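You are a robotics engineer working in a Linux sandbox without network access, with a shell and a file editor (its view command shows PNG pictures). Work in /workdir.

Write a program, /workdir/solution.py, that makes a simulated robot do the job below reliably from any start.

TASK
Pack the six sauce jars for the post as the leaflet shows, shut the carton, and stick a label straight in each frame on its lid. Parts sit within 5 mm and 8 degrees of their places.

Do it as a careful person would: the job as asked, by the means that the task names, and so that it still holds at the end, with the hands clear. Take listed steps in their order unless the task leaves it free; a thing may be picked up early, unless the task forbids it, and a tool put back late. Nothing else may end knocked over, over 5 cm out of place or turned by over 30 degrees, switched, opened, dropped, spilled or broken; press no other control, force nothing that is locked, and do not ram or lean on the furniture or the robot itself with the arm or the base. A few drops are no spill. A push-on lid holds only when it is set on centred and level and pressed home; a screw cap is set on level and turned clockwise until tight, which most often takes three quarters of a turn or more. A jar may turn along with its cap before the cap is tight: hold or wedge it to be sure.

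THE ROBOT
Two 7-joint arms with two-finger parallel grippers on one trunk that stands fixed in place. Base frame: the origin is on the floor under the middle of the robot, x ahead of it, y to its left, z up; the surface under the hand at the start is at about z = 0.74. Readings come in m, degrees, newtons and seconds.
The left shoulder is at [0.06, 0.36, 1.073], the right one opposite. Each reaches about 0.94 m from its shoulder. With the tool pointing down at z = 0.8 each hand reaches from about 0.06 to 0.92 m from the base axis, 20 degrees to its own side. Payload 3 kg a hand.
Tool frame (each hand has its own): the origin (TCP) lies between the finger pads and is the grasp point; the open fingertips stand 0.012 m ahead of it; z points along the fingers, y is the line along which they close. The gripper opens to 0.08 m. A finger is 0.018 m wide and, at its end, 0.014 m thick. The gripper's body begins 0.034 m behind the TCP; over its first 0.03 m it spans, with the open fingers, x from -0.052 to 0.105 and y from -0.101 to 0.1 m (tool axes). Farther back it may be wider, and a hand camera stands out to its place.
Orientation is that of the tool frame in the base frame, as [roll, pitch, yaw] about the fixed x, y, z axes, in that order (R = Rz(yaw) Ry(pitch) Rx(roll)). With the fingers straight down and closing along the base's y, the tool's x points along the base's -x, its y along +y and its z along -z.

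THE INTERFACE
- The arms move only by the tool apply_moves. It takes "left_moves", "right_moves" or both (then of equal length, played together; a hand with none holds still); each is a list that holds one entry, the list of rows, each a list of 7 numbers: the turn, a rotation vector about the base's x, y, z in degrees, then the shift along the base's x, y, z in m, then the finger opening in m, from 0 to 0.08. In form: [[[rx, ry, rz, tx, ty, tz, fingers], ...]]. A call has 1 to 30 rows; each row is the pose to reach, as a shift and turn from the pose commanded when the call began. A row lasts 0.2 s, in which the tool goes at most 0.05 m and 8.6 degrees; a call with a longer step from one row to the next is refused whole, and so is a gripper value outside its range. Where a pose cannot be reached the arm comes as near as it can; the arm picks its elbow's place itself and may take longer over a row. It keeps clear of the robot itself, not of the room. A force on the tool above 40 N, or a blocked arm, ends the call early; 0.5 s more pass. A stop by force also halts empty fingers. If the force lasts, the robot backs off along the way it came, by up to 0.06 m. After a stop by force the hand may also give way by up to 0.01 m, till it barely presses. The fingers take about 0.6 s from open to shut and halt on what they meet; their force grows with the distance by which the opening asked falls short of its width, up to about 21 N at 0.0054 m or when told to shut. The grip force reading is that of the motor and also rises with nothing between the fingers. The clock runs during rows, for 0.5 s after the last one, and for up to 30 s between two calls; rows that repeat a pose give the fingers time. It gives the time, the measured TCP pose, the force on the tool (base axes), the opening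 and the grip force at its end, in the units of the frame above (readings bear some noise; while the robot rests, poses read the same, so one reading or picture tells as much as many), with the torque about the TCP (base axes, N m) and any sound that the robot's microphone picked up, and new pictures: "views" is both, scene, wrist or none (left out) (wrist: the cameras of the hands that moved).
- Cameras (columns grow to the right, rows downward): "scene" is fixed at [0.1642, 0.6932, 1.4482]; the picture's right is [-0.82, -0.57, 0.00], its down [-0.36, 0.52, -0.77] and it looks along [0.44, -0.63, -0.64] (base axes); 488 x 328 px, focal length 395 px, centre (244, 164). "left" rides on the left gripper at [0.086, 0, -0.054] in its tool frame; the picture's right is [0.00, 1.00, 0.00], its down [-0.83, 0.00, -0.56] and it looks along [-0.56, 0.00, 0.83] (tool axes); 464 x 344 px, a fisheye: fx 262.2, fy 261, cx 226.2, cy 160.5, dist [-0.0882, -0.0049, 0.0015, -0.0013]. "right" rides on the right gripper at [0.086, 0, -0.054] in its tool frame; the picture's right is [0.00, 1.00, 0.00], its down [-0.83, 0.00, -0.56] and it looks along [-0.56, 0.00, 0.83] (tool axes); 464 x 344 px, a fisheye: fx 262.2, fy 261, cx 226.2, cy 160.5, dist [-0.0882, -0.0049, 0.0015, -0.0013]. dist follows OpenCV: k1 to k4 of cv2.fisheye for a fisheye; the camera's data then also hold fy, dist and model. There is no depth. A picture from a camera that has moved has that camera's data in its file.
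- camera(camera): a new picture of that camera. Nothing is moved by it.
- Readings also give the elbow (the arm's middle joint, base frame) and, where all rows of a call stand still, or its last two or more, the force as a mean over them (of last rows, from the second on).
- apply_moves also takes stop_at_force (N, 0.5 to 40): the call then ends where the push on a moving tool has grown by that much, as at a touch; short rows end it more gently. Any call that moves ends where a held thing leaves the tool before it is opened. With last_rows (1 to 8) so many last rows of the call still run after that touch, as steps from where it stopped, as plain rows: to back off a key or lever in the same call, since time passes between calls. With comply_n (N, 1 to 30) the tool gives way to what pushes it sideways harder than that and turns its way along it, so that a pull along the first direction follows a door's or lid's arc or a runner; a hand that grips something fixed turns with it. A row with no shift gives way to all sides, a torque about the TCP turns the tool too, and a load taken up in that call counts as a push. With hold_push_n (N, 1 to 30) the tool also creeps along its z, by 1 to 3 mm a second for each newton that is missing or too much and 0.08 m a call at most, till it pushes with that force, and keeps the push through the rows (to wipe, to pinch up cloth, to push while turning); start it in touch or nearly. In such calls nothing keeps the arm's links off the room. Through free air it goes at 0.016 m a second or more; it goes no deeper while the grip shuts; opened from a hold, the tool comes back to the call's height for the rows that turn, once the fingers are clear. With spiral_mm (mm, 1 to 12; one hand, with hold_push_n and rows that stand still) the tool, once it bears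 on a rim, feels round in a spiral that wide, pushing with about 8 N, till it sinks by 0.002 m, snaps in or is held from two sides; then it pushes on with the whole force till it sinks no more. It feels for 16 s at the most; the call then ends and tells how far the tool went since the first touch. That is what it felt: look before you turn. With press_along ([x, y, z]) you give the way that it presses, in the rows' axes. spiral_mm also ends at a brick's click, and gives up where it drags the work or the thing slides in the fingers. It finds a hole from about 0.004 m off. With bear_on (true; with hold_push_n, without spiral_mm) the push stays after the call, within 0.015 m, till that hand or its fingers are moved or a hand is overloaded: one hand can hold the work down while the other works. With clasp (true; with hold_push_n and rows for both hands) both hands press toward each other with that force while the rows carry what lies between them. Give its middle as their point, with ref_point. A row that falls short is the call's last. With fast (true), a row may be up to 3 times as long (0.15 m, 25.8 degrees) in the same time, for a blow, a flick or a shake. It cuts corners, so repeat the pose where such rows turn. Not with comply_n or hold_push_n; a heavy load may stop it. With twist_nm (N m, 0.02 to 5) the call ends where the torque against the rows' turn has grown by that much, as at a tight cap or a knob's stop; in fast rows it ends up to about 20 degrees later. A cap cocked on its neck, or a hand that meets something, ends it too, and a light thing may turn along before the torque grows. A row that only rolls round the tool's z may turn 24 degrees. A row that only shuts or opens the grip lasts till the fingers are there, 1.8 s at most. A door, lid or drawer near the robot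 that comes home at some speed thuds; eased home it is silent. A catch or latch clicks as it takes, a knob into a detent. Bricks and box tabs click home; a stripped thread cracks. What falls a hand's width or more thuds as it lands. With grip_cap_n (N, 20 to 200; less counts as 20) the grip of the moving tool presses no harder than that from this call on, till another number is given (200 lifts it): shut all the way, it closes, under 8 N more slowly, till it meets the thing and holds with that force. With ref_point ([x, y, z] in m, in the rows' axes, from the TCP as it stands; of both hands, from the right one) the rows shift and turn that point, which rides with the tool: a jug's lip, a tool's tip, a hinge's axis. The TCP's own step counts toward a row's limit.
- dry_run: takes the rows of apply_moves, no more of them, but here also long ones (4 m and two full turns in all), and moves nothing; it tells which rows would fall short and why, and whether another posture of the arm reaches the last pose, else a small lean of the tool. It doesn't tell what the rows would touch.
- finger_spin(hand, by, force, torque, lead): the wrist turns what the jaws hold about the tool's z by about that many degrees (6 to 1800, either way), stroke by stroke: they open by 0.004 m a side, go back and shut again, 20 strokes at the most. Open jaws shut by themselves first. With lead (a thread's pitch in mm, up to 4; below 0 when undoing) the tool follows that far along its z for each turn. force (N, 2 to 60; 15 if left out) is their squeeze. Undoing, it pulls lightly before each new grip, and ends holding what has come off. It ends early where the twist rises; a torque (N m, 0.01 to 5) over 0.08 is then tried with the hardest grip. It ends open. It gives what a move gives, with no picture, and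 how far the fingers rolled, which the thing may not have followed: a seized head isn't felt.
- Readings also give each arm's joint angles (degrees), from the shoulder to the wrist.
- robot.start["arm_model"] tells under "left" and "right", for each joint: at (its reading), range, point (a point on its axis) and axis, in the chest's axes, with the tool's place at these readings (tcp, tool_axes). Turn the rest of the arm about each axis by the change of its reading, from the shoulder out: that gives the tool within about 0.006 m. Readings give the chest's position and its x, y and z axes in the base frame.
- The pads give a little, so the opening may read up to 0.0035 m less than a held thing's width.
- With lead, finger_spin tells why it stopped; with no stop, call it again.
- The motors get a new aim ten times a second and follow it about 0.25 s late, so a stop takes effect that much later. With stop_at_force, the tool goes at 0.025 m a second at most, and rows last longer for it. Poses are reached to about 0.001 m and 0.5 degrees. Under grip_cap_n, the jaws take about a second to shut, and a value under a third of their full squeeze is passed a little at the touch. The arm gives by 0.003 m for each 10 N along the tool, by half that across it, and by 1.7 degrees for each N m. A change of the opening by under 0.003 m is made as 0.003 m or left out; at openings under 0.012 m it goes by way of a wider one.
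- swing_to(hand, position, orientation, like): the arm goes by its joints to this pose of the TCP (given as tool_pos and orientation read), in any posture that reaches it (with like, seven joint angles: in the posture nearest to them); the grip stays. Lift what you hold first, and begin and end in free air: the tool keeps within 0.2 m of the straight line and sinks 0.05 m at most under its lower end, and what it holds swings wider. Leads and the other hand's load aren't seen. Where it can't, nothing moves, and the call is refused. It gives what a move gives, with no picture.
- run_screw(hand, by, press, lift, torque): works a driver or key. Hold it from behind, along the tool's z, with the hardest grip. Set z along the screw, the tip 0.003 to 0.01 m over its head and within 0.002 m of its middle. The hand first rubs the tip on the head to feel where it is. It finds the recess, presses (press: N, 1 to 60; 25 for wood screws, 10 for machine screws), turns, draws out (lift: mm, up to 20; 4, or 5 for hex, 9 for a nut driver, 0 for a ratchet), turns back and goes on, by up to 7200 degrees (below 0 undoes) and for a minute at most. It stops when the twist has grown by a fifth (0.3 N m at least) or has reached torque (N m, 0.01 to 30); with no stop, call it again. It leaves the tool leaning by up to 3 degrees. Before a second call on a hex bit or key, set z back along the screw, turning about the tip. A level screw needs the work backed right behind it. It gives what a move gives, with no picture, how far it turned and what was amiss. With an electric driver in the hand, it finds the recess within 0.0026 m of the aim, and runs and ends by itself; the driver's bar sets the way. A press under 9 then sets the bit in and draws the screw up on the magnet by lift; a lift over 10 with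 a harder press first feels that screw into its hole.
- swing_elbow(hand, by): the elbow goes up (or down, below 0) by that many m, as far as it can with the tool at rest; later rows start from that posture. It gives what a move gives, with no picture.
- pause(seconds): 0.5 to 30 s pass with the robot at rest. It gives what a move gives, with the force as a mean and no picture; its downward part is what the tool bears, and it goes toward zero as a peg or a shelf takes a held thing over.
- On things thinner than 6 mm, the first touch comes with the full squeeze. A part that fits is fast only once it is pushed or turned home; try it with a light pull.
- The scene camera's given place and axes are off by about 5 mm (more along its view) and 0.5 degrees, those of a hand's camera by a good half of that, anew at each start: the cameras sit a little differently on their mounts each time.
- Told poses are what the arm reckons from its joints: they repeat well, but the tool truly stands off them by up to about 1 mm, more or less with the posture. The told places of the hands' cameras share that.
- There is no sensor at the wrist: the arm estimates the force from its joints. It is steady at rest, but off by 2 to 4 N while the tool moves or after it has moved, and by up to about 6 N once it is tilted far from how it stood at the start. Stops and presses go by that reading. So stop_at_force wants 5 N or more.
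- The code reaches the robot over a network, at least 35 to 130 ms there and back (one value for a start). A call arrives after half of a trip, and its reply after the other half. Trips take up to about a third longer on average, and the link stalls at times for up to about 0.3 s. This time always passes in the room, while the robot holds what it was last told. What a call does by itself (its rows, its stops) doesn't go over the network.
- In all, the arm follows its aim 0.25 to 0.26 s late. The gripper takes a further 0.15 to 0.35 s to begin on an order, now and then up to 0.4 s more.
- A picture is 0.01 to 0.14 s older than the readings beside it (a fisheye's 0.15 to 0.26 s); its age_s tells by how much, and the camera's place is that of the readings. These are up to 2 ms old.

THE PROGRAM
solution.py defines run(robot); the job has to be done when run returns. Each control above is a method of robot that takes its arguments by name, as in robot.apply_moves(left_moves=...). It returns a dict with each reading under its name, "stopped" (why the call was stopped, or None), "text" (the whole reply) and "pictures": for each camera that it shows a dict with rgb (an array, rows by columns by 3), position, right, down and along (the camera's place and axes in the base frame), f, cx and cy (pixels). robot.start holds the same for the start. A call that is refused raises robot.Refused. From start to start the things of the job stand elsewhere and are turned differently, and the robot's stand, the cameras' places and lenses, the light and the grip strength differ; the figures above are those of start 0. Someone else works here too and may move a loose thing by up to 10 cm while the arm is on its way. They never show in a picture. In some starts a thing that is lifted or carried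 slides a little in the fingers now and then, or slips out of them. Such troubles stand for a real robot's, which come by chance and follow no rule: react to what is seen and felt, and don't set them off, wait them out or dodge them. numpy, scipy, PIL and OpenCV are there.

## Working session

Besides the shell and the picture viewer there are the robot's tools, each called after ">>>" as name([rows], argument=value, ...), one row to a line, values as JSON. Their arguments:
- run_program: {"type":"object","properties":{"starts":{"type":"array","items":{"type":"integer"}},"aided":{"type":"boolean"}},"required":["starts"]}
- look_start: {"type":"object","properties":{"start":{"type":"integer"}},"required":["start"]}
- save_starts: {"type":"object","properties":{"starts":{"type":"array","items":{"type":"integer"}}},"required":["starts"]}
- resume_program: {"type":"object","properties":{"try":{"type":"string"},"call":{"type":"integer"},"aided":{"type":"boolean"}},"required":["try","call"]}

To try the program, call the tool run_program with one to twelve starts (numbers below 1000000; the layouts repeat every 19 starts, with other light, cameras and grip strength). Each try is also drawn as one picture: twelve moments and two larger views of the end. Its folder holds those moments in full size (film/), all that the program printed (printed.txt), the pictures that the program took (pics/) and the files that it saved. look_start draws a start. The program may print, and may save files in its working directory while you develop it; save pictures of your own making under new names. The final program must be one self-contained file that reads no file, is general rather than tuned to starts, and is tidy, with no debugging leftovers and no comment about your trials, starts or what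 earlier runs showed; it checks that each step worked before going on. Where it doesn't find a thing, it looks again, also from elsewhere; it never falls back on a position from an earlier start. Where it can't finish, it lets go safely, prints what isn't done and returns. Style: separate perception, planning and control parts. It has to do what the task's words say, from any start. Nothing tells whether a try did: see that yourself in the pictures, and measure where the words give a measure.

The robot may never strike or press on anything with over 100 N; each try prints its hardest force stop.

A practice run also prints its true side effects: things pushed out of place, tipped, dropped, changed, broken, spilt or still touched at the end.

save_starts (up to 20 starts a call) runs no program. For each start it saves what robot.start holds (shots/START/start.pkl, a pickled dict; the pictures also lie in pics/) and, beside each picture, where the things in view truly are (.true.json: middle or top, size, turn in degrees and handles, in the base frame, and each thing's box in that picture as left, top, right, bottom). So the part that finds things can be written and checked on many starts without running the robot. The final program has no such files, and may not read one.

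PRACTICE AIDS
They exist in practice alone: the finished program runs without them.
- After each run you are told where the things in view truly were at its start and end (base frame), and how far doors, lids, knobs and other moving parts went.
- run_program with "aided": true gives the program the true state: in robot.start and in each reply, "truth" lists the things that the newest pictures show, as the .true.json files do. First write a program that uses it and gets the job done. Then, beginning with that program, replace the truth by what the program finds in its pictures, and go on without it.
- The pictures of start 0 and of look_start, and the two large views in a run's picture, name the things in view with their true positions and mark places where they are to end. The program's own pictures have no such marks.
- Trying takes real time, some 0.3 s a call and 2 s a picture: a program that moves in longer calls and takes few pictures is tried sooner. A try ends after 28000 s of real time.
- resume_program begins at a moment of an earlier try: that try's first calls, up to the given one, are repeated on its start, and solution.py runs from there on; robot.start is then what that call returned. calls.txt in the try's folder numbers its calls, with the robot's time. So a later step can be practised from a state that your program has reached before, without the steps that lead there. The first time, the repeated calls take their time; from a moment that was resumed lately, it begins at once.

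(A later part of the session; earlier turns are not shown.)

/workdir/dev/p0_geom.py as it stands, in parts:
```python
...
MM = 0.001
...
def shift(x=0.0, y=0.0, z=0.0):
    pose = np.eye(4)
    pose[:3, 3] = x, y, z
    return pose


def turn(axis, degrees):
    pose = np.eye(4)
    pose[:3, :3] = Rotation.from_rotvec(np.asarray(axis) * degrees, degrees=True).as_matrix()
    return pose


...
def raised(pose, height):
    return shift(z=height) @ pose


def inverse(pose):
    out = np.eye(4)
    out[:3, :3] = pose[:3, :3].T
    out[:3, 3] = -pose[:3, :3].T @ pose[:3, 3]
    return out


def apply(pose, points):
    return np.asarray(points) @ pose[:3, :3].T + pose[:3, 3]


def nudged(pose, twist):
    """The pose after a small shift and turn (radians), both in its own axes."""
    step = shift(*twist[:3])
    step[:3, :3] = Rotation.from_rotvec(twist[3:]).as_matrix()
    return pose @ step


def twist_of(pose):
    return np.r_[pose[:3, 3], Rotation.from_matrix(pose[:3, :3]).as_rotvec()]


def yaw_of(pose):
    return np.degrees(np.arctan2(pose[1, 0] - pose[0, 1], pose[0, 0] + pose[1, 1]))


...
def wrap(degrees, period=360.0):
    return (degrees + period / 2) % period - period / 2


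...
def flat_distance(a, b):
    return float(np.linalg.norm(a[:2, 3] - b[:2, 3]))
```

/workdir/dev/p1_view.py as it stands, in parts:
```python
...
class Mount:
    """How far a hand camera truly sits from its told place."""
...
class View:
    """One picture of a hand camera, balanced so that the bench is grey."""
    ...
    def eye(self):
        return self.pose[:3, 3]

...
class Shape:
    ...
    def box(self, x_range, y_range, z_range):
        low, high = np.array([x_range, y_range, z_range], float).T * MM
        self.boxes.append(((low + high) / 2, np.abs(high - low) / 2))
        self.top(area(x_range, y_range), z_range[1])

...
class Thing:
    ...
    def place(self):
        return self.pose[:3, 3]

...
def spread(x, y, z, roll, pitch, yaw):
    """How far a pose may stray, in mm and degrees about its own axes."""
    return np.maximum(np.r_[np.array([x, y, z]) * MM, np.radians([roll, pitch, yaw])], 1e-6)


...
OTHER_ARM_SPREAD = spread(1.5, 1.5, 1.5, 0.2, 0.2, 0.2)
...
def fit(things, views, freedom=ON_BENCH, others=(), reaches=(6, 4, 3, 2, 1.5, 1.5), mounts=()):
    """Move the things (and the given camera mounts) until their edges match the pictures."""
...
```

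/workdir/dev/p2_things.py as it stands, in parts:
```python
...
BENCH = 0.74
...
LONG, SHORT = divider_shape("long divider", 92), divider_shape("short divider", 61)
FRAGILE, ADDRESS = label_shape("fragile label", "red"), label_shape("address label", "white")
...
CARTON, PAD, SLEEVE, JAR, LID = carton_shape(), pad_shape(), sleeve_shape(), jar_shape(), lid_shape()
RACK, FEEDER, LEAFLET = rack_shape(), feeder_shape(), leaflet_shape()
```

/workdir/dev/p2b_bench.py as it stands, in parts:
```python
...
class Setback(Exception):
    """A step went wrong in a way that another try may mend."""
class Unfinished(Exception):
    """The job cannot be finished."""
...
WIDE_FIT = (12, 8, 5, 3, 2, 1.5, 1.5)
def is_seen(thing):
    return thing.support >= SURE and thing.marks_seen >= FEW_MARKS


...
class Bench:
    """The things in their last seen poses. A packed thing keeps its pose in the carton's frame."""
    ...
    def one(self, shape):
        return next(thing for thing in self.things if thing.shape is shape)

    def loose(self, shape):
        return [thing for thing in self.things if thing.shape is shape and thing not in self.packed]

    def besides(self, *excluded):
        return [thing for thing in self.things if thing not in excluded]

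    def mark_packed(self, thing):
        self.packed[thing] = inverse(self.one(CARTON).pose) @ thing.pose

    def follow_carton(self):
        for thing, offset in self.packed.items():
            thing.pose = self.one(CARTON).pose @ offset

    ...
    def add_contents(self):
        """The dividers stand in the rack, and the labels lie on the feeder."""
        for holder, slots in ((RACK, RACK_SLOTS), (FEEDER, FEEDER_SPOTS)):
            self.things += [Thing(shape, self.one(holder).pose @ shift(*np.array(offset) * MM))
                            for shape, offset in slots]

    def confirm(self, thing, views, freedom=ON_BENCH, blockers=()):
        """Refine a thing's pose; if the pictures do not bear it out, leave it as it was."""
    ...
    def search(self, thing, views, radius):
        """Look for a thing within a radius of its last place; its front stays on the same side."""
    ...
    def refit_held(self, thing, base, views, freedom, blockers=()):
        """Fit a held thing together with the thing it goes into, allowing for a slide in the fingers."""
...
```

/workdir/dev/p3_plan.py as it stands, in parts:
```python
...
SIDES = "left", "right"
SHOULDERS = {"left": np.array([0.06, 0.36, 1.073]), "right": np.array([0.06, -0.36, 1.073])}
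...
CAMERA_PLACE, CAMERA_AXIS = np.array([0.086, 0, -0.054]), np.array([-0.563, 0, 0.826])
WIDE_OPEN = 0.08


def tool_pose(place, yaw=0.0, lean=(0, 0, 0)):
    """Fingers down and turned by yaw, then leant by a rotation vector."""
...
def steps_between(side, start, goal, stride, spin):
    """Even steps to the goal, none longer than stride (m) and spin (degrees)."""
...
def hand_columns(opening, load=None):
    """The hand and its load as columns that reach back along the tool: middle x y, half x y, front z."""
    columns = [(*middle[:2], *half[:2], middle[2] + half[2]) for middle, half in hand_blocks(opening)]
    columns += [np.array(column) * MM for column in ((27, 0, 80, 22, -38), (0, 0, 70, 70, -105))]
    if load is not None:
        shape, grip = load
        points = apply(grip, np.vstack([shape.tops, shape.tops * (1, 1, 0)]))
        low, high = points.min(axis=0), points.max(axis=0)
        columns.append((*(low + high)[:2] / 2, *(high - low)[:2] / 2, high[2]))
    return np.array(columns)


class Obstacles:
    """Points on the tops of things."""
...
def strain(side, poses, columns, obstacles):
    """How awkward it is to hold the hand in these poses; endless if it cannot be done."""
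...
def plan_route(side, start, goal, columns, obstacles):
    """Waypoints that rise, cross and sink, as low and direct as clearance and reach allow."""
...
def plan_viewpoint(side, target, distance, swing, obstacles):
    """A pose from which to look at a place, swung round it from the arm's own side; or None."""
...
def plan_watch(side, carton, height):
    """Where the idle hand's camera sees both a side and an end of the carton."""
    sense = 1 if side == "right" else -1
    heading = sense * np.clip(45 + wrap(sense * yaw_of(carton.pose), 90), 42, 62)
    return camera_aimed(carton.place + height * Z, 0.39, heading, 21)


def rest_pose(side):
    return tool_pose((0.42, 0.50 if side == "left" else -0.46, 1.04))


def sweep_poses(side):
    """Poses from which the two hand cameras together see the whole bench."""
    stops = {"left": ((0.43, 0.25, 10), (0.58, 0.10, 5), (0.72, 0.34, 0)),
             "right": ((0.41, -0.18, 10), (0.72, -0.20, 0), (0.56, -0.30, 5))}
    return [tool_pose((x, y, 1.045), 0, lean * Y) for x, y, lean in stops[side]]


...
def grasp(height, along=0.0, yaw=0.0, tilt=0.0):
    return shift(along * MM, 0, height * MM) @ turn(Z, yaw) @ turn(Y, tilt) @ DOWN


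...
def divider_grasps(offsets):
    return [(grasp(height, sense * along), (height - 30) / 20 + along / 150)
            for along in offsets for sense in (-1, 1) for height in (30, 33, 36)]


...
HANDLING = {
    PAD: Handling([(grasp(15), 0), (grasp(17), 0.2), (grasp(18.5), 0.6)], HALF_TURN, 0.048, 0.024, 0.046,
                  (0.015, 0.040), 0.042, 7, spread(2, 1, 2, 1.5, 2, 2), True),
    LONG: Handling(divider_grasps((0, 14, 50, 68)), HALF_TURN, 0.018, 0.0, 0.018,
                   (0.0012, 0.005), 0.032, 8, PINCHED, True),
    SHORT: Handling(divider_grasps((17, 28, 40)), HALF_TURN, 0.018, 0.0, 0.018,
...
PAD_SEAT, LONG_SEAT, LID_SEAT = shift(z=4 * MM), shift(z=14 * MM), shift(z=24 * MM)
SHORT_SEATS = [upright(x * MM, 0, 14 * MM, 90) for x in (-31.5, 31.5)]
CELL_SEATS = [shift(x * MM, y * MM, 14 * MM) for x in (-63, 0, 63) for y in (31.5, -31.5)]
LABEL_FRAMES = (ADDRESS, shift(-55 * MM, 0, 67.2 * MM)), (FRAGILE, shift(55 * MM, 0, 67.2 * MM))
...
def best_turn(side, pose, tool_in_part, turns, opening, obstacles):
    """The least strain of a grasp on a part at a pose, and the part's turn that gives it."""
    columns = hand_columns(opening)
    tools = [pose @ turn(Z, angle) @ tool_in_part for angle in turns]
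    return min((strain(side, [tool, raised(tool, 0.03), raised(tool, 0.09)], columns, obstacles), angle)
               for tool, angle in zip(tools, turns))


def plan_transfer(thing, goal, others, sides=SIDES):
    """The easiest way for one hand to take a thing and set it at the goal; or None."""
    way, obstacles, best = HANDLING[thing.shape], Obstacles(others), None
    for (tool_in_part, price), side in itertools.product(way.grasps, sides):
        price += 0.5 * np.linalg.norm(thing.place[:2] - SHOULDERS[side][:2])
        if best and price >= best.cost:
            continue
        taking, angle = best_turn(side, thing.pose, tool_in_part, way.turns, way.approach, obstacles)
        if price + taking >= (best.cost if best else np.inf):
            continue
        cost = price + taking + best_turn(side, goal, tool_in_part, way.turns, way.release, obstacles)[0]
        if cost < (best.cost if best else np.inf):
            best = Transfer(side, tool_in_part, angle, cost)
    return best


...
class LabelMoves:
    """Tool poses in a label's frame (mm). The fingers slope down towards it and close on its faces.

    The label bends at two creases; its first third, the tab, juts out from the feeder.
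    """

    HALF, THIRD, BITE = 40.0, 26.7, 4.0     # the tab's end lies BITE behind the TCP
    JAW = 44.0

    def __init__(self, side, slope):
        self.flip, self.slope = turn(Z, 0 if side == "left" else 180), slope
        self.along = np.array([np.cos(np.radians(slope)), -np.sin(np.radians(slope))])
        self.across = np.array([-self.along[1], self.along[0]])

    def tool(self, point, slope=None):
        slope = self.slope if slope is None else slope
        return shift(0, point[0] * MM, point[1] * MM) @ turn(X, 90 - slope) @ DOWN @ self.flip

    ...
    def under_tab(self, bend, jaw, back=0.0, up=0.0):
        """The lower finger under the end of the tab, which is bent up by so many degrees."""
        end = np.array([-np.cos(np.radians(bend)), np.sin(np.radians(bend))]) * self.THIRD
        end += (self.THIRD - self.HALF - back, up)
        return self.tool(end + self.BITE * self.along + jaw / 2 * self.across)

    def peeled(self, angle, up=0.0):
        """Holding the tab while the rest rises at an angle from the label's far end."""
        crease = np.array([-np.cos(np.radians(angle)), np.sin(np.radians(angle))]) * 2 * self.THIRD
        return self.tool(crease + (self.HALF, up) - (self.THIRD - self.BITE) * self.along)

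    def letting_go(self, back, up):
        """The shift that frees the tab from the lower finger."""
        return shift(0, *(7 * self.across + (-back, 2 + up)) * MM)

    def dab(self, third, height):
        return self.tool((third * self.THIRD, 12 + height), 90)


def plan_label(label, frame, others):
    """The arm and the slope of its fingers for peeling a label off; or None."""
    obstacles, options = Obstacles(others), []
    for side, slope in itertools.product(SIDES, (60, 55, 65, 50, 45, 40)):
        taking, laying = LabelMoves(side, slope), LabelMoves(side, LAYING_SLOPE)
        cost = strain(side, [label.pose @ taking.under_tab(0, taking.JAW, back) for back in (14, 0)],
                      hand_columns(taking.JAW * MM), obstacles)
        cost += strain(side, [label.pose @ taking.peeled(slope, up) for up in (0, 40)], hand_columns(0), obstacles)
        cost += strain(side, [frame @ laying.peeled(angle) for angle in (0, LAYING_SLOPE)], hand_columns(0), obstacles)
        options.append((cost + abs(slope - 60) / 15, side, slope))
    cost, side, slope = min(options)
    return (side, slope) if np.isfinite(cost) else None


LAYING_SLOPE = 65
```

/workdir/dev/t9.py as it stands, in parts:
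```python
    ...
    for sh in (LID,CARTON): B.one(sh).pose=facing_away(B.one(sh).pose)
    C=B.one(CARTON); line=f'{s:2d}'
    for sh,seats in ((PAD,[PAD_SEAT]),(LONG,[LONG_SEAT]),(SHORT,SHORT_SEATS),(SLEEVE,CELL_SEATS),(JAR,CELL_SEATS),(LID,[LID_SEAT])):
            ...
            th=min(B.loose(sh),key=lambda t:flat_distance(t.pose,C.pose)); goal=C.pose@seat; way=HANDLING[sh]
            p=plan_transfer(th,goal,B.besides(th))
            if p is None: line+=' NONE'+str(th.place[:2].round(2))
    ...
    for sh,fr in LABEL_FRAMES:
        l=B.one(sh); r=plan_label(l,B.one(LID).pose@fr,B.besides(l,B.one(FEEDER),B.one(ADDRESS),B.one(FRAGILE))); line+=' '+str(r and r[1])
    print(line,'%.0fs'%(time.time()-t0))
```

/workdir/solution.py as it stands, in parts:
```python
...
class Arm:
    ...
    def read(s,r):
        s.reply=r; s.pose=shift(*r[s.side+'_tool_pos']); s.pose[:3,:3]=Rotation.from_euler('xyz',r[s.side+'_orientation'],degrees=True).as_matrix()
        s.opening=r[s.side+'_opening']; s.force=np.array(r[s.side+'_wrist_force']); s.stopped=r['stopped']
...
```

View /workdir/tmp/a.png

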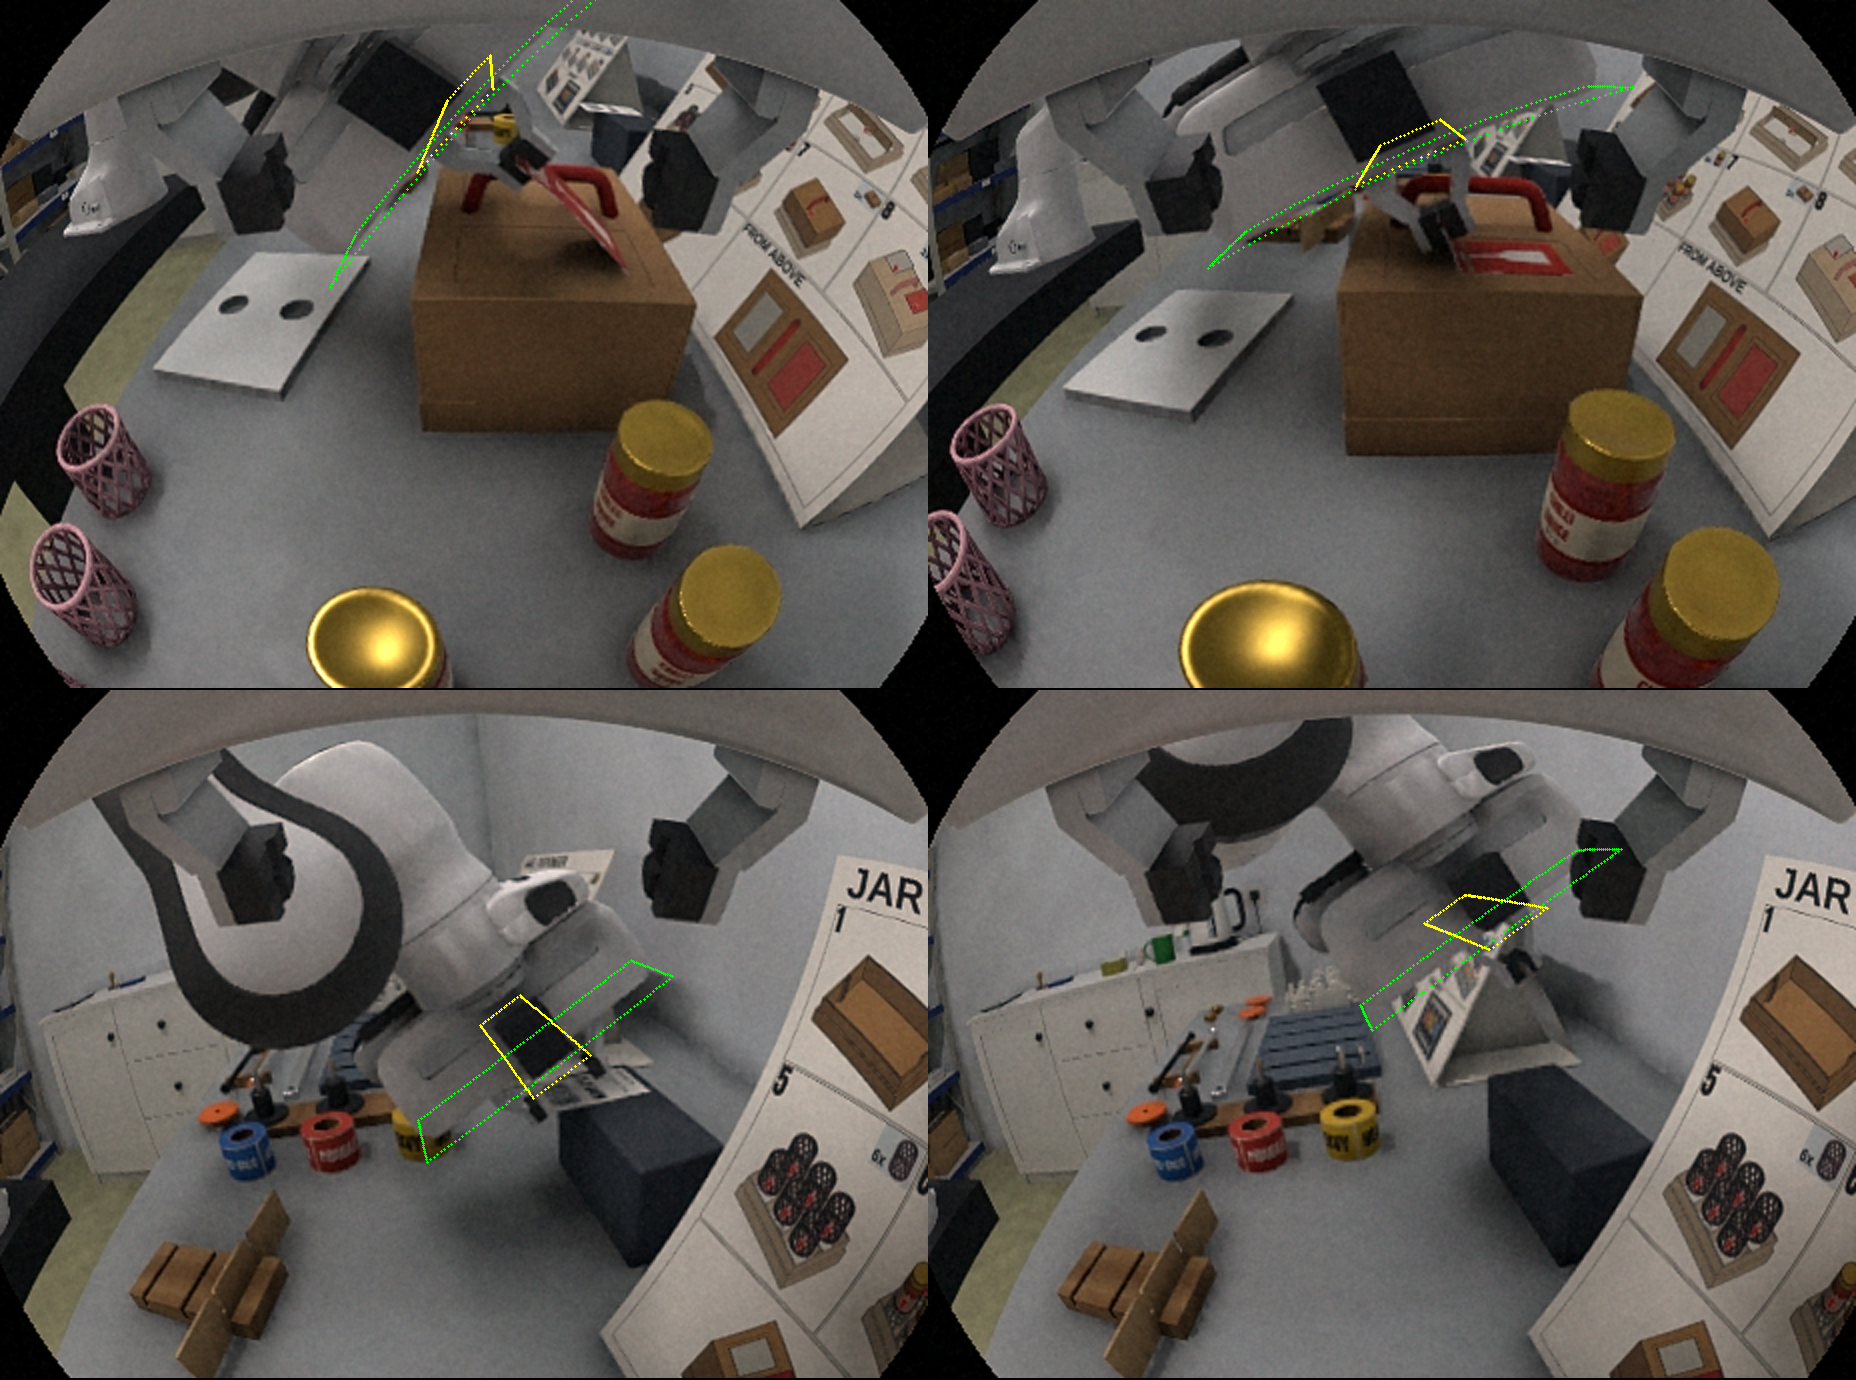

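```bash
cd /workdir; python3 - <<'E'
s=open('dev/p3_plan.py').read()
s=s.replace("""    columns += [np.array(column) * MM for column in ((27, 0, 80, 22, -38), (0, 0, 70, 70, -105))]
""","""    columns += list(HAND_EXTRAS)
""")
s=s.replace("""WIDE_OPEN = 0.08
""","""WIDE_OPEN = 0.08
HAND_EXTRAS = np.array([(87, 0, 20, 20, -38), (50, 0, 20, 12, -55),         # camera and its stalk
                        (-41, 0, 11, 22, -38), (-13, 0, 65, 78, -108)]) * MM    # plug and wrist
""")
s=s.replace("(height - 30) / 20 + along / 150","(height - 30) / 8 + along / 150")
s=s.replace("""def plan_transfer(thing, goal, others, sides=SIDES):
    \"\"\"The easiest way for one hand to take a thing and set it at the goal; or None.\"\"\"""","""def plan_transfer(thing, goal, others, busy_side):
    \"\"\"The easiest way for one hand, best the busy one, to take a thing and set it at the goal; or None.\"\"\"""")
s=s.replace("""itertools.product(way.grasps, sides):
        price += 0.5 * np.linalg.norm(thing.place[:2] - SHOULDERS[side][:2])
""","""itertools.product(way.grasps, SIDES):
        price += 0.2 * (side != busy_side) + 0.4 * ((thing.place[1] > goal[1, 3] - 0.08) != (side == "left"))
""")
s=s.replace("""    def __init__(self, side, slope):
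        self.flip, self.slope = turn(Z, 0 if side == "left" else 180), slope
""","""    def __init__(self, side, slope, skew):
        self.side, self.slope, self.skew = side, slope, skew
        corner = 9 * abs(np.sin(np.radians(skew))) + 12 * (np.cos(np.radians(skew)) - 1)
        self.flip = turn(Z, 0 if side == "left" else 180) @ shift(z=-corner * MM) @ turn(Y, skew)
""")
s=s.replace("""    JAW = 44.0
""","""    JAW, LAYING_SLOPE = 44.0, 65.0
""")
s=s.replace("""    The label bends at two creases; its first third, the tab, juts out from the feeder.
""","""    The label bends at two creases; its first third, the tab, juts out from the feeder.
    A skew swings the hand sideways in the label's plane, away from what stands near.
""")
s=s.replace("""    def tool(self, point, slope=None):""","""    def for_laying(self):
        return LabelMoves(self.side, self.LAYING_SLOPE, self.skew)

    def tool(self, point, slope=None):""")
s=s.replace("""        return self.tool((third * self.THIRD, 12 + height), 90)
""","""        return LabelMoves(self.side, 90, 0).tool((third * self.THIRD, 12 + height))
""")
s=s[:s.index("def plan_label(")]+'''def plan_label(label, frame, others):
    """The moves with the least strain that bring a label from the feeder into its frame; or None."""
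    obstacles, options = Obstacles(others), []
    for side, slope, skew in itertools.product(SIDES, (60, 55, 65, 50, 45, 40), (0, -8, 8, -16, 16, -24, 24)):
        taking = LabelMoves(side, slope, skew)
        laying = taking.for_laying()
        cost = strain(side, [label.pose @ taking.under_tab(0, taking.JAW, back) for back in (14, 0)],
                      hand_columns(taking.JAW * MM), obstacles)
        cost += strain(side, [label.pose @ taking.peeled(slope, up) for up in (0, 40)], hand_columns(0), obstacles)
        cost += strain(side, [frame @ laying.peeled(angle) for angle in (8, laying.slope)], hand_columns(0), obstacles)
        options.append((cost + abs(slope - 60) / 15 + abs(skew) / 40, taking))
    cost, taking = min(options, key=lambda option: option[0])
    return taking if np.isfinite(cost) else None
'''
open('dev/p3_plan.py','w').write(s)
s=open('dev/t9.py').read()
s=s.replace("p=plan_transfer(th,goal,B.besides(th))","p=plan_transfer(th,goal,B.besides(th),busy); busy=p.side if p else busy").replace("C=B.one(CARTON);","C=B.one(CARTON); busy='left';").replace("str(r and r[1])","str(r and (r.slope,r.skew))")
open('dev/t9.py','w').write(s)
E
cat > dev/p4_control.py <<'E'


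# ---------------------------------------------------------------------------
# Control: one arm with its fingers and its camera
# ---------------------------------------------------------------------------

CRUISE, CARRY, SLOW, CREEP = (0.04, 8), (0.025, 6), (0.005, 2), (0.0012, 1)     # m and degrees a row


class Arm:
    ROWS = 30

    def __init__(self, robot, side):
        self.robot, self.side, self.mount = robot, side, Mount()
        self._read(robot.start)
        self.aim, self.asked = self.pose, self.opening      # what was last commanded
        self.load = self.grip = self.width = None           # the held thing, its pose in the tool frame, its width

    def _read(self, reply):
        self.pose = shift(*reply[self.side + "_tool_pos"])
        self.pose[:3, :3] = Rotation.from_euler("xyz", reply[self.side + "_orientation"], degrees=True).as_matrix()
        self.opening, self.squeeze = reply[self.side + "_opening"], reply[self.side + "_gripper_force"]
        self.stopped = reply["stopped"] or ""

    def _play(self, poses, openings, **options):
        """One call. Rows count from the commanded pose, which is tracked here."""
        rows = [[*Rotation.from_matrix(pose[:3, :3] @ self.aim[:3, :3].T).as_rotvec(degrees=True),
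                 *(pose[:3, 3] - self.aim[:3, 3]), opening] for pose, opening in zip(poses, openings)]
        reply = self.robot.apply_moves(**{self.side + "_moves": [np.array(rows).tolist()]}, **options)
        self._read(reply)
        self.asked = openings[-1]
        fell_short = "out of reach" in reply["text"]
        lag = twist_of(inverse(poses[-1]) @ self.pose)
        self.aim = self.pose if self.stopped or fell_short else nudged(poses[-1], 0.3 * lag)
        if self.load is not None:
            self.load.pose = self.pose @ self.grip
        if fell_short and np.linalg.norm(lag[:3]) > 3 * MM:
            raise Setback("a pose was out of reach")

    def move(self, *goals, pace=CRUISE, opening=None, guard=None):
        """Go through the goals. With a guard (N), stop at a touch and return False."""
        opening = self.asked if opening is None else opening
        path, last = [], self.aim
        for goal in goals:
            if np.abs(goal - last).max() > 1e-4:
                path += steps_between(self.side, last, goal, *pace) + [goal] * (pace in (CRUISE, CARRY))
            last = goal
        path += [last] * (1 if pace in (CRUISE, CARRY) else 2)
        while path:
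            part = path[:self.ROWS]
            self._play(part, [opening] * len(part), **({"stop_at_force": guard} if guard else {}))
            done = len(part)
            if self.load is not None and not self.holds():
                raise Setback(f"the {self.load.shape.name} slipped out of the fingers")
            if "left the tool" in self.stopped:         # also said when a soft thing merely settles
                done = 1 + int(np.argmin([np.abs(pose - self.pose).max() for pose in part]))
                path[done:done + 1] = steps_between(self.side, self.aim, path[min(done, len(path) - 1)], *pace)
            elif self.stopped and guard:
                return False
            elif self.stopped:
                raise Setback("the hand met something on its way")
            path = path[done:]
        return True

    def move_fingers(self, poses, opening):
        """Open or shut while passing through poses that lie close together."""
        for _ in range(2):
            self._play(poses, [opening] * len(poses))
            if not self.stopped:
                return
            poses = [poses[-1]] * 2

    def set_fingers(self, opening):
        self.move_fingers([self.aim] * 2, opening)

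    def take(self, thing, grip, width):
        """Note what the shut fingers should now hold; returns whether they do."""
        self.load, self.grip, self.width = thing, grip, width
        if not self.holds():
            self.load = None
        return self.load is not None

    def holds(self):
        return self.width[0] <= self.opening <= self.width[1] and self.squeeze > 0.8

    def let_go(self, opening):
        self.load = None
        self.set_fingers(opening)

    def columns(self, opening=None):
        load = None if self.load is None else (self.load.shape, self.grip)
        return hand_columns(max(self.opening, opening or 0.0), load)

    def look(self):
        picture = self.robot.camera(camera=self.side)["pictures"][self.side]
        return View(picture, self.pose, self.opening, self.mount)
E
cat > dev/p5_job.py <<'E'


# ---------------------------------------------------------------------------
# The job
# ---------------------------------------------------------------------------

TRIES = 5
LOOK_HEIGHT = BENCH + 0.125


class Packer:
    def __init__(self, robot):
        self.arms = {side: Arm(robot, side) for side in SIDES}
        self.bench = Bench()
        self.busy = self.arms["left"]

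    def other(self, arm):
        return self.arms[SIDES[arm.side == "left"]]

    # ----- getting about

    def travel(self, arm, goal, opening=None):
        obstacles = Obstacles(self.bench.besides(arm.load))
        route = plan_route(arm.side, arm.aim, goal, arm.columns(opening), obstacles)
        arm.move(*route, pace=CRUISE if arm.load is None else CARRY, opening=opening)

    def rest(self, arm):
        if np.abs(arm.aim - rest_pose(arm.side)).max() > 0.02:
            self.travel(arm, rest_pose(arm.side), WIDE_OPEN)

    def use(self, side):
        """The arm on this side, once the other one is out of its way."""
        self.busy = self.arms[side]
        self.rest(self.other(self.busy))
        return self.busy

    # ----- looking

    def sweep(self):
        views = []
        for side in SIDES:
            arm = self.use(side)
            for pose in sweep_poses(side):
                self.travel(arm, pose, WIDE_OPEN)
                views.append(arm.look())
        return views

    def view_of(self, arm, place, distance, swing):
        """A list with one picture of a place, or with none if the arm cannot get there."""
        pose = plan_viewpoint(arm.side, place, distance, swing, Obstacles(self.bench.besides(arm.load)))
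        if pose is None:
            return []
        self.travel(arm, pose, WIDE_OPEN if arm.load is None else None)
        return [arm.look()]

    def nearer_arm(self, place):
        return self.use(min(SIDES, key=lambda side: abs(np.linalg.norm(place - SHOULDERS[side]) - 0.55)))

    def take_stock(self):
        views = self.sweep()
        for _ in range(3):
            doubtful = self.bench.take_stock(views)
            if not doubtful:
                break
            for thing in doubtful[:3]:
                views += self.view_of(self.nearer_arm(thing.place), thing.place, 0.28, 0)
        self.bench.add_contents()

    def calibrate(self, side):
        """Learn how the hand's camera sits, from pictures of the foam pad taken from three sides."""
        arm, pad = self.use(side), self.bench.one(PAD)
        for _ in range(TRIES):
            views = [view for swing in (-70, 0, 70) for view in self.view_of(arm, pad.place, 0.22, swing)]
            before = pad.pose, arm.mount.pose
            fit([pad], views, others=self.bench.things, reaches=WIDE_FIT, mounts=[arm.mount])
            if pad.support > 0.85:
                return
            pad.pose, arm.mount.pose = before
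            self.locate(arm, pad)
        raise Unfinished(f"the {side} camera could not be calibrated")

    def locate(self, arm, thing):
        """Find a thing from where the arm is, else from elsewhere. Returns the picture if the first one did."""
        view = arm.look()
        if self.bench.confirm(thing, [view]) or self.bench.search(thing, [view], 0.15):
            return view
        for swing in (0, -60, 60):
            views = self.view_of(arm, thing.place, 0.32, swing)
            if views and (self.bench.confirm(thing, views) or self.bench.search(thing, views, 0.22)):
                return None
        if arm.load is None and self.bench.search(thing, self.sweep(), 1.0):
            return None
        raise Unfinished(f"the {thing.shape.name} cannot be found")

    # ----- taking and placing

    def pick(self, thing, goal):
        """Take a thing in a grasp that also suits its goal; returns the arm, or None if there is no such grasp."""
        way, view = HANDLING[thing.shape], None
        for _ in range(TRIES):
            plan = plan_transfer(thing, goal, self.bench.besides(thing), self.busy.side)
            if plan is None:
                return None
            arm = self.use(plan.side)
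            tool = thing.pose @ turn(Z, plan.turn) @ plan.grasp
            above = raised(tool, max(LOOK_HEIGHT - tool[2, 3], 0.06))
            if view is not None and flat_distance(arm.pose, above) < 0.02 and (arm.pose[:3, 0] @ above[:3, 0]) > 0.9:
                break
            self.travel(arm, above, way.approach)
            view = self.locate(arm, thing)
        else:
            raise Setback(f"the {thing.shape.name} does not stay in one place")

        thing.pose = thing.pose @ turn(Z, plan.turn)
        before = thing.pose
        arm.move(raised(tool, above[2, 3] - tool[2, 3]), raised(tool, 0.028), pace=CARRY)
        views = [arm.look()]
        if not self.bench.confirm(thing, views) or flat_distance(before, thing.pose) > 4 * MM:
            raise Setback(f"the {thing.shape.name} is no longer under the hand")
        self.bench.confirm(thing, views + [view])
        tool = thing.pose @ plan.grasp
        if not arm.move(raised(tool, 0.026), tool, pace=SLOW, guard=7):
            raise Setback(f"the fingers met something at the {thing.shape.name}")
        arm.set_fingers(way.squeeze)
        if not arm.take(thing, inverse(plan.grasp), way.width):
            raise Setback(f"the fingers did not get hold of the {thing.shape.name}")
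        if thing.place[2] < BENCH + MM:
            self.bench.vacated.append(thing.pose)
        arm.move(raised(arm.aim, 0.02), pace=SLOW)
        return arm

    def aim_at(self, arm, base, seat, height, watcher):
        """Bring the held part right over its seat, by pictures that show both."""
        part, way = arm.load, HANDLING[arm.load.shape]
        for _ in range(4):
            arm.move(raised(base.pose @ seat, height) @ inverse(arm.grip), pace=SLOW, guard=7)
            views, blockers = [arm.look()], []
            if watcher:
                views.append(watcher.look())
                views[-1].doubt = OTHER_ARM_SPREAD
            self.bench.refit_held(part, base, views, way.slack, blockers)
            if not is_seen(part) or not is_seen(base):
                raise Setback(f"the {part.shape.name} cannot be seen over its place")
            self.bench.follow_carton()
            arm.grip = inverse(arm.pose) @ part.pose
            aside, _, lean = misfit(part.shape, part.pose, base.pose @ seat)
            if aside < 1.0 * MM and lean < 1.5:
                return

    def insert(self, arm, base, seat):
        """Carry the held part to its seat on the base, and lower it till it is home."""
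        part, way, carton = arm.load, HANDLING[arm.load.shape], self.bench.one(CARTON)
        clear = max(way.mouth, BENCH + (0.084 if part.shape in (JAR, LID) else 0.062) - (base.pose @ seat)[2, 3]) + 0.016
        for _ in range(TRIES):
            cost, angle = best_turn(arm.side, base.pose @ seat, inverse(arm.grip), way.turns, way.release,
                                    Obstacles(self.bench.besides(part)))
            if not np.isfinite(cost):
                raise Setback(f"the hand cannot bring the {part.shape.name} to its place")
            above = raised(base.pose @ seat @ turn(Z, angle), clear) @ inverse(arm.grip)
            if flat_distance(arm.pose, above) < 0.01 and abs(arm.pose[2, 3] - above[2, 3]) < 0.05:
                break
            self.travel(arm, above)
            if part.shape is not LID:
                self.locate(arm, carton)
        seat = seat @ turn(Z, angle)
        watcher = self.other(arm) if way.watched else None
        if watcher:
            self.travel(watcher, plan_watch(watcher.side, carton, 0.05), WIDE_OPEN)
        self.aim_at(arm, base, seat, clear, watcher)
        for _ in range(TRIES):
            self.aim_at(arm, base, seat, way.mouth + 0.005, watcher)
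            home = base.pose @ seat @ inverse(arm.grip)
            if arm.move(raised(home, way.mouth - 0.006), pace=CREEP, guard=way.push):
                if arm.move(raised(home, 0.005), pace=(0.003, 1), guard=way.push):
                    arm.move(raised(home, -0.002), pace=CREEP, guard=way.push)
            if arm.pose[2, 3] - home[2, 3] < 0.003:
                break
            arm.move(raised(arm.pose, way.mouth + 0.008 - (arm.pose[2, 3] - home[2, 3])), pace=SLOW)
        else:
            raise Setback(f"the {part.shape.name} does not go in")
        part.pose = base.pose @ seat
        arm.let_go(way.release)
        arm.move(raised(arm.aim, 0.02), pace=SLOW)
        arm.move(raised(arm.aim, 0.05), pace=CARRY)
        return seat, watcher

    def check_seat(self, arm, part, base, seat, watcher):
        views = [arm.look()] + ([watcher.look()] if watcher else [])
        if watcher:
            views[-1].doubt = OTHER_ARM_SPREAD
            self.rest(watcher)
        self.bench.refit_held(part, base, views, spread(2, 2, 2, 2, 2, 2 * (part.shape.period > 0)))
        self.bench.follow_carton()
        aside, high, lean = misfit(part.shape, part.pose, base.pose @ seat)
        if not is_seen(part) or aside > 4.5 * MM or high > 4 * MM:
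            raise Unfinished(f"the {part.shape.name} does not sit in its place")
        self.bench.mark_packed(part)

    def back_off(self, arm):
        """After a setback: rise clear with what is still held, or with open fingers."""
        if arm.load is not None and not arm.holds():
            arm.load = None
        if arm.load is None and arm.opening < 0.05:
            arm.set_fingers(min(arm.opening + 0.014, WIDE_OPEN))
        arm.move(raised(arm.pose, max(LOOK_HEIGHT - arm.pose[2, 3], 0.01)), pace=SLOW)

    def pack(self, shape, seat, base=None):
        """Put the nearest loose thing of a shape at its seat in the carton."""
        carton = self.bench.one(CARTON)
        base = base or carton
        for _ in range(TRIES):
            try:
                part = self.busy.load or min(self.bench.loose(shape), key=lambda thing: flat_distance(thing.pose, carton.pose))
                arm = self.busy if self.busy.load else self.pick(part, base.pose @ seat)
                if arm is None:
                    raise Unfinished(f"no hand can bring the {shape.name} to its place")
                self.check_seat(arm, part, base, *self.insert(arm, base, seat))
                return part
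            except Setback as setback:
                print(f"Trying again: {setback}.")
                self.back_off(self.busy)
                self.rest(self.other(self.busy))
        raise Unfinished(f"the {shape.name} could not be put in its place")

    # ----- labels

    def peel(self, label, frame):
        feeder = self.bench.one(FEEDER)
        others = self.bench.besides(feeder, *self.bench.loose(ADDRESS), *self.bench.loose(FRAGILE))
        for _ in range(TRIES):
            moves = plan_label(label, frame, others)
            if moves is None:
                raise Unfinished(f"no hand can reach the {label.shape.name}")
            arm, before = self.use(moves.side), label.pose
            self.travel(arm, label.pose @ moves.under_tab(0, moves.JAW, 14, 50), moves.JAW * MM)
            if self.locate(arm, label) and flat_distance(before, label.pose) < 6 * MM:
                break
        start, jaw, slope = label.pose, moves.JAW, moves.slope
        if not arm.move(*(start @ moves.under_tab(0, jaw, back, up) for back, up in ((14, 45), (14, 0), (2, 0))),
                        pace=SLOW, guard=7):
            raise Setback(f"the fingers met something at the {label.shape.name}")
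        bend = slope - 10
        arm.move(*(start @ moves.under_tab(angle, jaw) for angle in np.arange(10, bend + 1, 5)), pace=(0.003, 2))
        arm.move_fingers([start @ moves.under_tab(bend + more, gap) for more, gap in ((2, 36), (4, 28), (5, 20), (5, 20))], 0.02)
        arm.move_fingers([start @ moves.under_tab(bend + more, gap) for more, gap in ((7, 10), (10, 0), (10, 0), (10, 0))], 0.0)
        arm.set_fingers(0.0)
        if not arm.take(label, moves.grip, (0.0002, 0.002)):
            raise Setback(f"the fingers did not get hold of the {label.shape.name}")
        arm.move(*(start @ moves.peeled(angle) for angle in np.arange(10, slope + 1, 5)),
                 start @ moves.peeled(slope, 30), pace=(0.004, 2))
        return arm, moves.for_laying()

    def lay(self, arm, moves, offset):
        label, lid = arm.load, self.bench.one(LID)
        self.travel(arm, lid.pose @ offset @ moves.peeled(moves.slope, 20))
        self.locate(arm, lid)
        frame = lid.pose @ offset
        watcher = self.other(arm)
        self.travel(watcher, plan_watch(watcher.side, lid, 0.08), WIDE_OPEN)
        watcher.look()
        arm.move(*(frame @ moves.peeled(moves.slope, up) for up in (12, 0)),
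                 *(frame @ moves.peeled(angle) for angle in (55, 45, 35, 25, 15, 8)), pace=(0.004, 2))
        arm.move(frame @ moves.peeled(0, -4), pace=(0.001, 1), guard=7)
        arm.load, pressed = None, inverse(frame) @ arm.pose
        arm.move(arm.aim)
        arm.move_fingers([frame @ moves.letting_go(0, 0) @ pressed] * 3, 0.014)
        arm.move(frame @ moves.letting_go(10, 4) @ pressed, pace=(0.002, 1))
        arm.move(*(frame @ moves.letting_go(30, up) @ pressed for up in (12, 45)), pace=(0.004, 1))
        for third in (1, 0, -1):
            arm.move(frame @ moves.dab(third, 25), frame @ moves.dab(third, 6), pace=CARRY, opening=0.0)
            arm.move(frame @ moves.dab(third, -6), pace=CREEP, guard=10)
            arm.move(frame @ moves.dab(third, 25), pace=SLOW)
        arm.move(frame @ moves.dab(0, 60), pace=CARRY)
        label.pose = frame
        views = [arm.look(), watcher.look()]
        views[-1].doubt = OTHER_ARM_SPREAD
        self.rest(watcher)
        self.bench.confirm(lid, views)
        self.bench.confirm(label, views)
        self.bench.mark_packed(label)

    def stick(self, shape, offset):
        label, lid = self.bench.one(shape), self.bench.one(LID)
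        arm, moves = self.peel(label, lid.pose @ offset)
        self.lay(arm, moves, offset)

    # ----- the leaflet's steps

    def steps(self):
        """Does the job; yields the name of each step before it begins."""
        yield "finding the things"
        self.take_stock()
        for side in reversed(SIDES):
            self.calibrate(side)
        yield "the foam pad"
        self.pack(PAD, PAD_SEAT)
        yield "the long divider"
        self.pack(LONG, LONG_SEAT)
        yield "the short dividers"
        for seat in SHORT_SEATS:
            self.pack(SHORT, seat)
        yield "the net sleeves"
        sleeves = [self.pack(SLEEVE, seat) for seat in CELL_SEATS]
        yield "the jars"
        for sleeve in sleeves:
            self.pack(JAR, np.eye(4), sleeve)
        yield "the lid"
        self.pack(LID, LID_SEAT)
        yield "the labels"
        for shape, offset in LABEL_FRAMES:
            self.stick(shape, offset)


def run(robot):
    packer, step = Packer(robot), None
    try:
        for step in packer.steps():
            print(f"Step: {step}.")
        print("The parcel is packed, shut and labelled.")
    except (Setback, Unfinished) as trouble:
        print(f"Not done: {step} and what follows, as {trouble}.")
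    for arm in packer.arms.values():
        packer.rest(arm)
E
cat > dev/tail.py <<'E'


# ---- development logging ----
import pickle, time, sys
_LOG=[]; _T={'t':0.0,'truth':{}}
def _desc(T):
    e=Rotation.from_matrix(T[:3,:3]).as_euler('xyz',degrees=True)
    return '[%.1f %.1f %.1f | %.1f %.1f %.1f]'%(*(T[:3,3]*1000),*e)
def _caller(n=2):
    f=sys._getframe(n); out=[]
    while f and len(out)<3:
        if not f.f_code.co_name.startswith(('_','<')): out.append(f.f_code.co_name)
        f=f.f_back
    return '<'.join(out)
_play0=Arm._play
def _play(self,poses,openings,**kw):
    rb=self.robot; box={}
    class R:
        def apply_moves(s,**k):
            box['r']=rb.apply_moves(**k); _T['n']=_T.get('n',0)+1; return box['r']
    self.robot=R()
    try: _play0(self,poses,openings,**kw)
    finally:
        self.robot=rb
        if 'r' in box:
            r=box['r']; s=self.side; _T['t']=r['t']
            extra=[l[:170] for l in r['text'].split('\n') if l and not l.startswith(('left_','right_','t:','chest','stops so far','truth'))]
            print(f"  #{_T['n']} t{r['t']} {s[0]} {_caller()} n{len(poses)} {_desc(self.pose)} e{np.round((self.pose[:3,3]-poses[-1][:3,3])*1000,1).tolist()} F{r[s+'_wrist_force']} op{self.opening} gf{self.squeeze} el{np.round(r[s+'_elbow'],2).tolist()} {extra or ''}")
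Arm._play=_play
_look0=Arm.look
def _look(self):
    r=self.robot.camera(camera=self.side); _T['n']=_T.get('n',0)+1
    v=View(r['pictures'][self.side],self.pose,self.opening,self.mount); v.index=len(_LOG)
    P=_T.get('packer')
    _LOG.append((_caller(),self.side,r['pictures'][self.side],self.pose,self.opening,self.mount.pose.copy(),[(t.shape.name,t.pose.copy()) for t in P.bench.things],r.get('truth')))
    if r.get('truth'): _T['truth']=r['truth']
    print(f"  #{_T['n']} PIC {v.index} {self.side[0]} {_caller()}")
    return v
Arm.look=_look
def _true(thing):
    name={'carton':'jar carton','lid':'carton lid'}.get(thing.shape.name,thing.shape.name)
    c=[t for t in _T['truth'] or [] if t['name']==name and 'centre' in t]
    if not c: return ''
    mid=apply(thing.pose,[0,0,{'lid':0.051}.get(thing.shape.name,thing.shape.tops[:,2].max()/2)])
    t=min(c,key=lambda t:np.linalg.norm(np.array(t['centre'])-mid))
    return ' TRUE-est %s yaw %.1f'%(np.round((np.array(t['centre'])-mid)*1000,1).tolist(),wrap(t.get('yaw',0)-yaw_of(thing.pose),180) if thing.shape.period else 0)
def _wrap(name):
    f=getattr(Bench,name)
    def g(self,thing,*a,**k):
        before=thing.pose.copy(); r=f(self,thing,*a,**k)
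        for t in [thing]+([a[0]] if name=='refit_held' else []):
            print(f"    {name} {t.shape.name} -> {r} sup {t.support:.2f}/{t.marks_seen} {_desc(t.pose)}"+(f" moved {_desc(inverse(before)@t.pose)}" if t is thing else '')+_true(t))
        return r
    setattr(Bench,name,g)
for _n in ('confirm','search','refit_held'): _wrap(_n)
_misfit0=misfit
def misfit(shape,pose,wanted):
    r=_misfit0(shape,pose,wanted); print(f"    misfit {shape.name} {_caller()} aside {r[0]*1000:.1f} high {r[1]*1000:.1f} lean {r[2]:.1f} {_desc(inverse(wanted)@pose)}"); return r
_init0=Packer.__init__
def _init(self,robot): _init0(self,robot); _T['packer']=self
Packer.__init__=_init
_cal0=Packer.calibrate
def _cal(self,side):
    if side=='right':
        for t in self.bench.things: print('    stock',t.shape.name,f'{t.support:.2f}',_desc(t.pose))
    _cal0(self,side); print('    mount',side,_desc(self.arms[side].mount.pose),self.bench.one(PAD).support)
Packer.calibrate=_cal
_run0=run
def run(robot):
    np.set_printoptions(legacy='1.25',suppress=True)
    try: _run0(robot)
    except Exception:
        import traceback; traceback.print_exc(file=sys.stdout)
    finally: pickle.dump(_LOG,open('log.pkl','wb')); print('cpu',time.process_time())
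E
cat > dev/build.sh <<'E'
#!/bin/bash
cd /workdir
cat dev/p0_geom.py dev/p1_view.py dev/p2_things.py dev/p2b_bench.py dev/p3_plan.py dev/p4_control.py dev/p5_job.py > tmp/sol.py
for f in "$@"; do cat dev/$f.py >> tmp/sol.py; done
python3 -c "compile(open('tmp/sol.py').read(),'s','exec')" && cp tmp/sol.py solution.py && wc -l solution.py
E
chmod +x dev/build.sh; dev/build.sh tail; cat shots/0/pics/*scene*.true.json | head -c 700; grep -h "op 0.000" runs/008_start0/printed.txt | cut -c1-220 | tail -22
(python3 dev/t9.py 0 1 2 5 8 > tmp/o1.txt 2>&1 &) ; python3 dev/t9.py 10 13 16 18 > tmp/o2.txt 2>&1; sleep 25; cat tmp/o1.txt tmp/o2.txt
```

```text
1595 solution.py
{"time_s": 0.0, "things": [{"name": "jar carton", "centre": [0.654, -0.001, 0.763], "size": [0.2, 0.138, 0.046], "yaw": -90.0, "tilt": 0, "foot_top_z": [0.74, 0.786], "box": [203, 124, 286, 191]}, {"name": "foam pad", "centre": [0.455, 0.018, 0.745], "size": [0.172, 0.12, 0.01], "yaw": -100.0, "tilt": 0, "foot_top_z": [0.74, 0.75], "box": [266, 164, 346, 223]}, {"name": "long divider", "centre": [0.535, 0.299, 0.764], "size": [0.184, 0.003, 0.034], "yaw": -101.0, "tilt": 0, "foot_top_z": [0.747, 0.781], "box": [176, 218, 243, 276]}, {"name": "short divider", "centre": [0.493, 0.307, 0.764], "size": [0.122, 0.003, 0.034], "yaw": -101.0, "tilt": 0, "foot_top_z": [0.747, 0.781], "box": [201, 23t308.0 left [668.0 -57.2 914.8 | 155.50 -0.10 88.90] err [-0.4 -0.6 -0.1] [0.5 0.  0.1] F [0.3 0.9 0.2] T [-0.1, 0.2, -0.09] op 0.0005 gf 20.8 stop None ['stops so far: 1, the hardest at 55 N']
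t312.6 left [638.6 -55.9 863.2 | 154.80 0.00 88.90] err [-0.2  0.2  1. ] [-0.2 -0.   0.1] F [-0.4  0.2  0.4] T [-0.08, 0.15, -0.12] op 0.0005 gf 20.8 stop None ['stops so far: 1, the hardest at 55 N']
t313.7 left [638.3 -55.7 858.8 | 154.80 0.00 88.90] err [ 0.2  0.4 -0.2] [-0.2 -0.   0.1] F [-2.   0.1 -0.3] T [-0.07, 0.03, -0.18] op 0.0005 gf 20.8 stop None ['stops so far: 1, the hardest at 55 N']
t317.0 left [638.8 -56.5 851.8 | 154.80 0.10 89.40] err [ 1.2 -0.4  4.2] [-0.2  0.1 -0.4] F [-0.9 -0.7 -0.4] T [0.05, -0.02, -0.11] op 0.0005 gf 20.7 stop stopped in row 12 (left hand): the force on the tool changed by a
t365.9 left [777.9 394.0 845.5 | 150.40 0.20 93.00] err [ 0.   0.3 -0.2] [ 0.4 -0.2 -0.1] F [-0.3  1.3 -0.1] T [-0.23, 0.01, -0.26] op 0.0005 gf 20.7 stop None ['stops so far: 1, the hardest at 55 N']
t366.9 left [777.9 394.0 845.5 | 150.40 0.20 93.00] err [0. 0. 0.] [0. 0. 0.] F [-0.6  1.4 -0.3] T [-0.23, 0.02, -0.28] op 0.0005 gf 20.2 stop None ['stops so far: 1, the hardest at 55 N']
t371.6 left [804.6 395.1 902.8 | 150.00 -0.10 93.00] err [ 0.1 -0.  -0.3] [0.  0.1 0.1] F [-0.3  0.9 -1.6] T [-0.19, 0.08, -0.27] op 0.0005 gf 20.5 stop None ['stops so far: 1, the hardest at 55 N']
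t373.6 left [804.7 394.7 922.6 | 150.00 -0.10 93.00] err [ 0.2 -0.4  0.8] [0.  0.1 0.1] F [-0.1  0.8  0. ] T [-0.2, 0.15, -0.3] op 0.0005 gf 19.7 stop None ['stops so far: 1, the hardest at 55 N']
10 |foa l15/7(0,15) |lon l7/21(0,33) |sho l8/16(28,30) l8/16(28,30) |net r21/4 r36/4 r14/4 r28/4 r18/4 r70/4 |sau r22/5 r26/5 r14/5 r29/5 r30/5 r99/5 |lid l87/24 (60, 0) (60, 0) 29s
13 |foa l12/7(0,15) |lon l9/12(68,30)V |sho l8/16(28,30) l8/16(-28,30) |net r14/4 r32/4 r14/4 r23/4 r14/4 r18/4 |sau r26/5 r27/5 r29/5 r33/5 r33/5 r99/5 |lid l66/24 (60, 0) (60, -16) 29s
16 |foa l17/7(0,15) |lon l7/18(-50,33) |sho l8/12(-40,30) l8/16(-28,30) |net l21/4 r14/4 r32/4 r24/4 r36/4 r95/4 |sau r18/4t8 r29/5 r33/5 r29/5 r99/5 r11/3t16VH152 |lid l68/24 (60, 0) (60, -8) 34s
18 |foa l5/9(0,17) |lon l10/14(-68,30)V |sho l8/11(-28,30) l8/8(-28,30) |net l18/4 r14/4 l40/4 r32/4 r18/4 r88/4 |sau r11/3t16 r29/5 r16/4t8 r29/5 r47/5 r99/5 |lid l46/24 (60, 0) (60, 0) 27s
```

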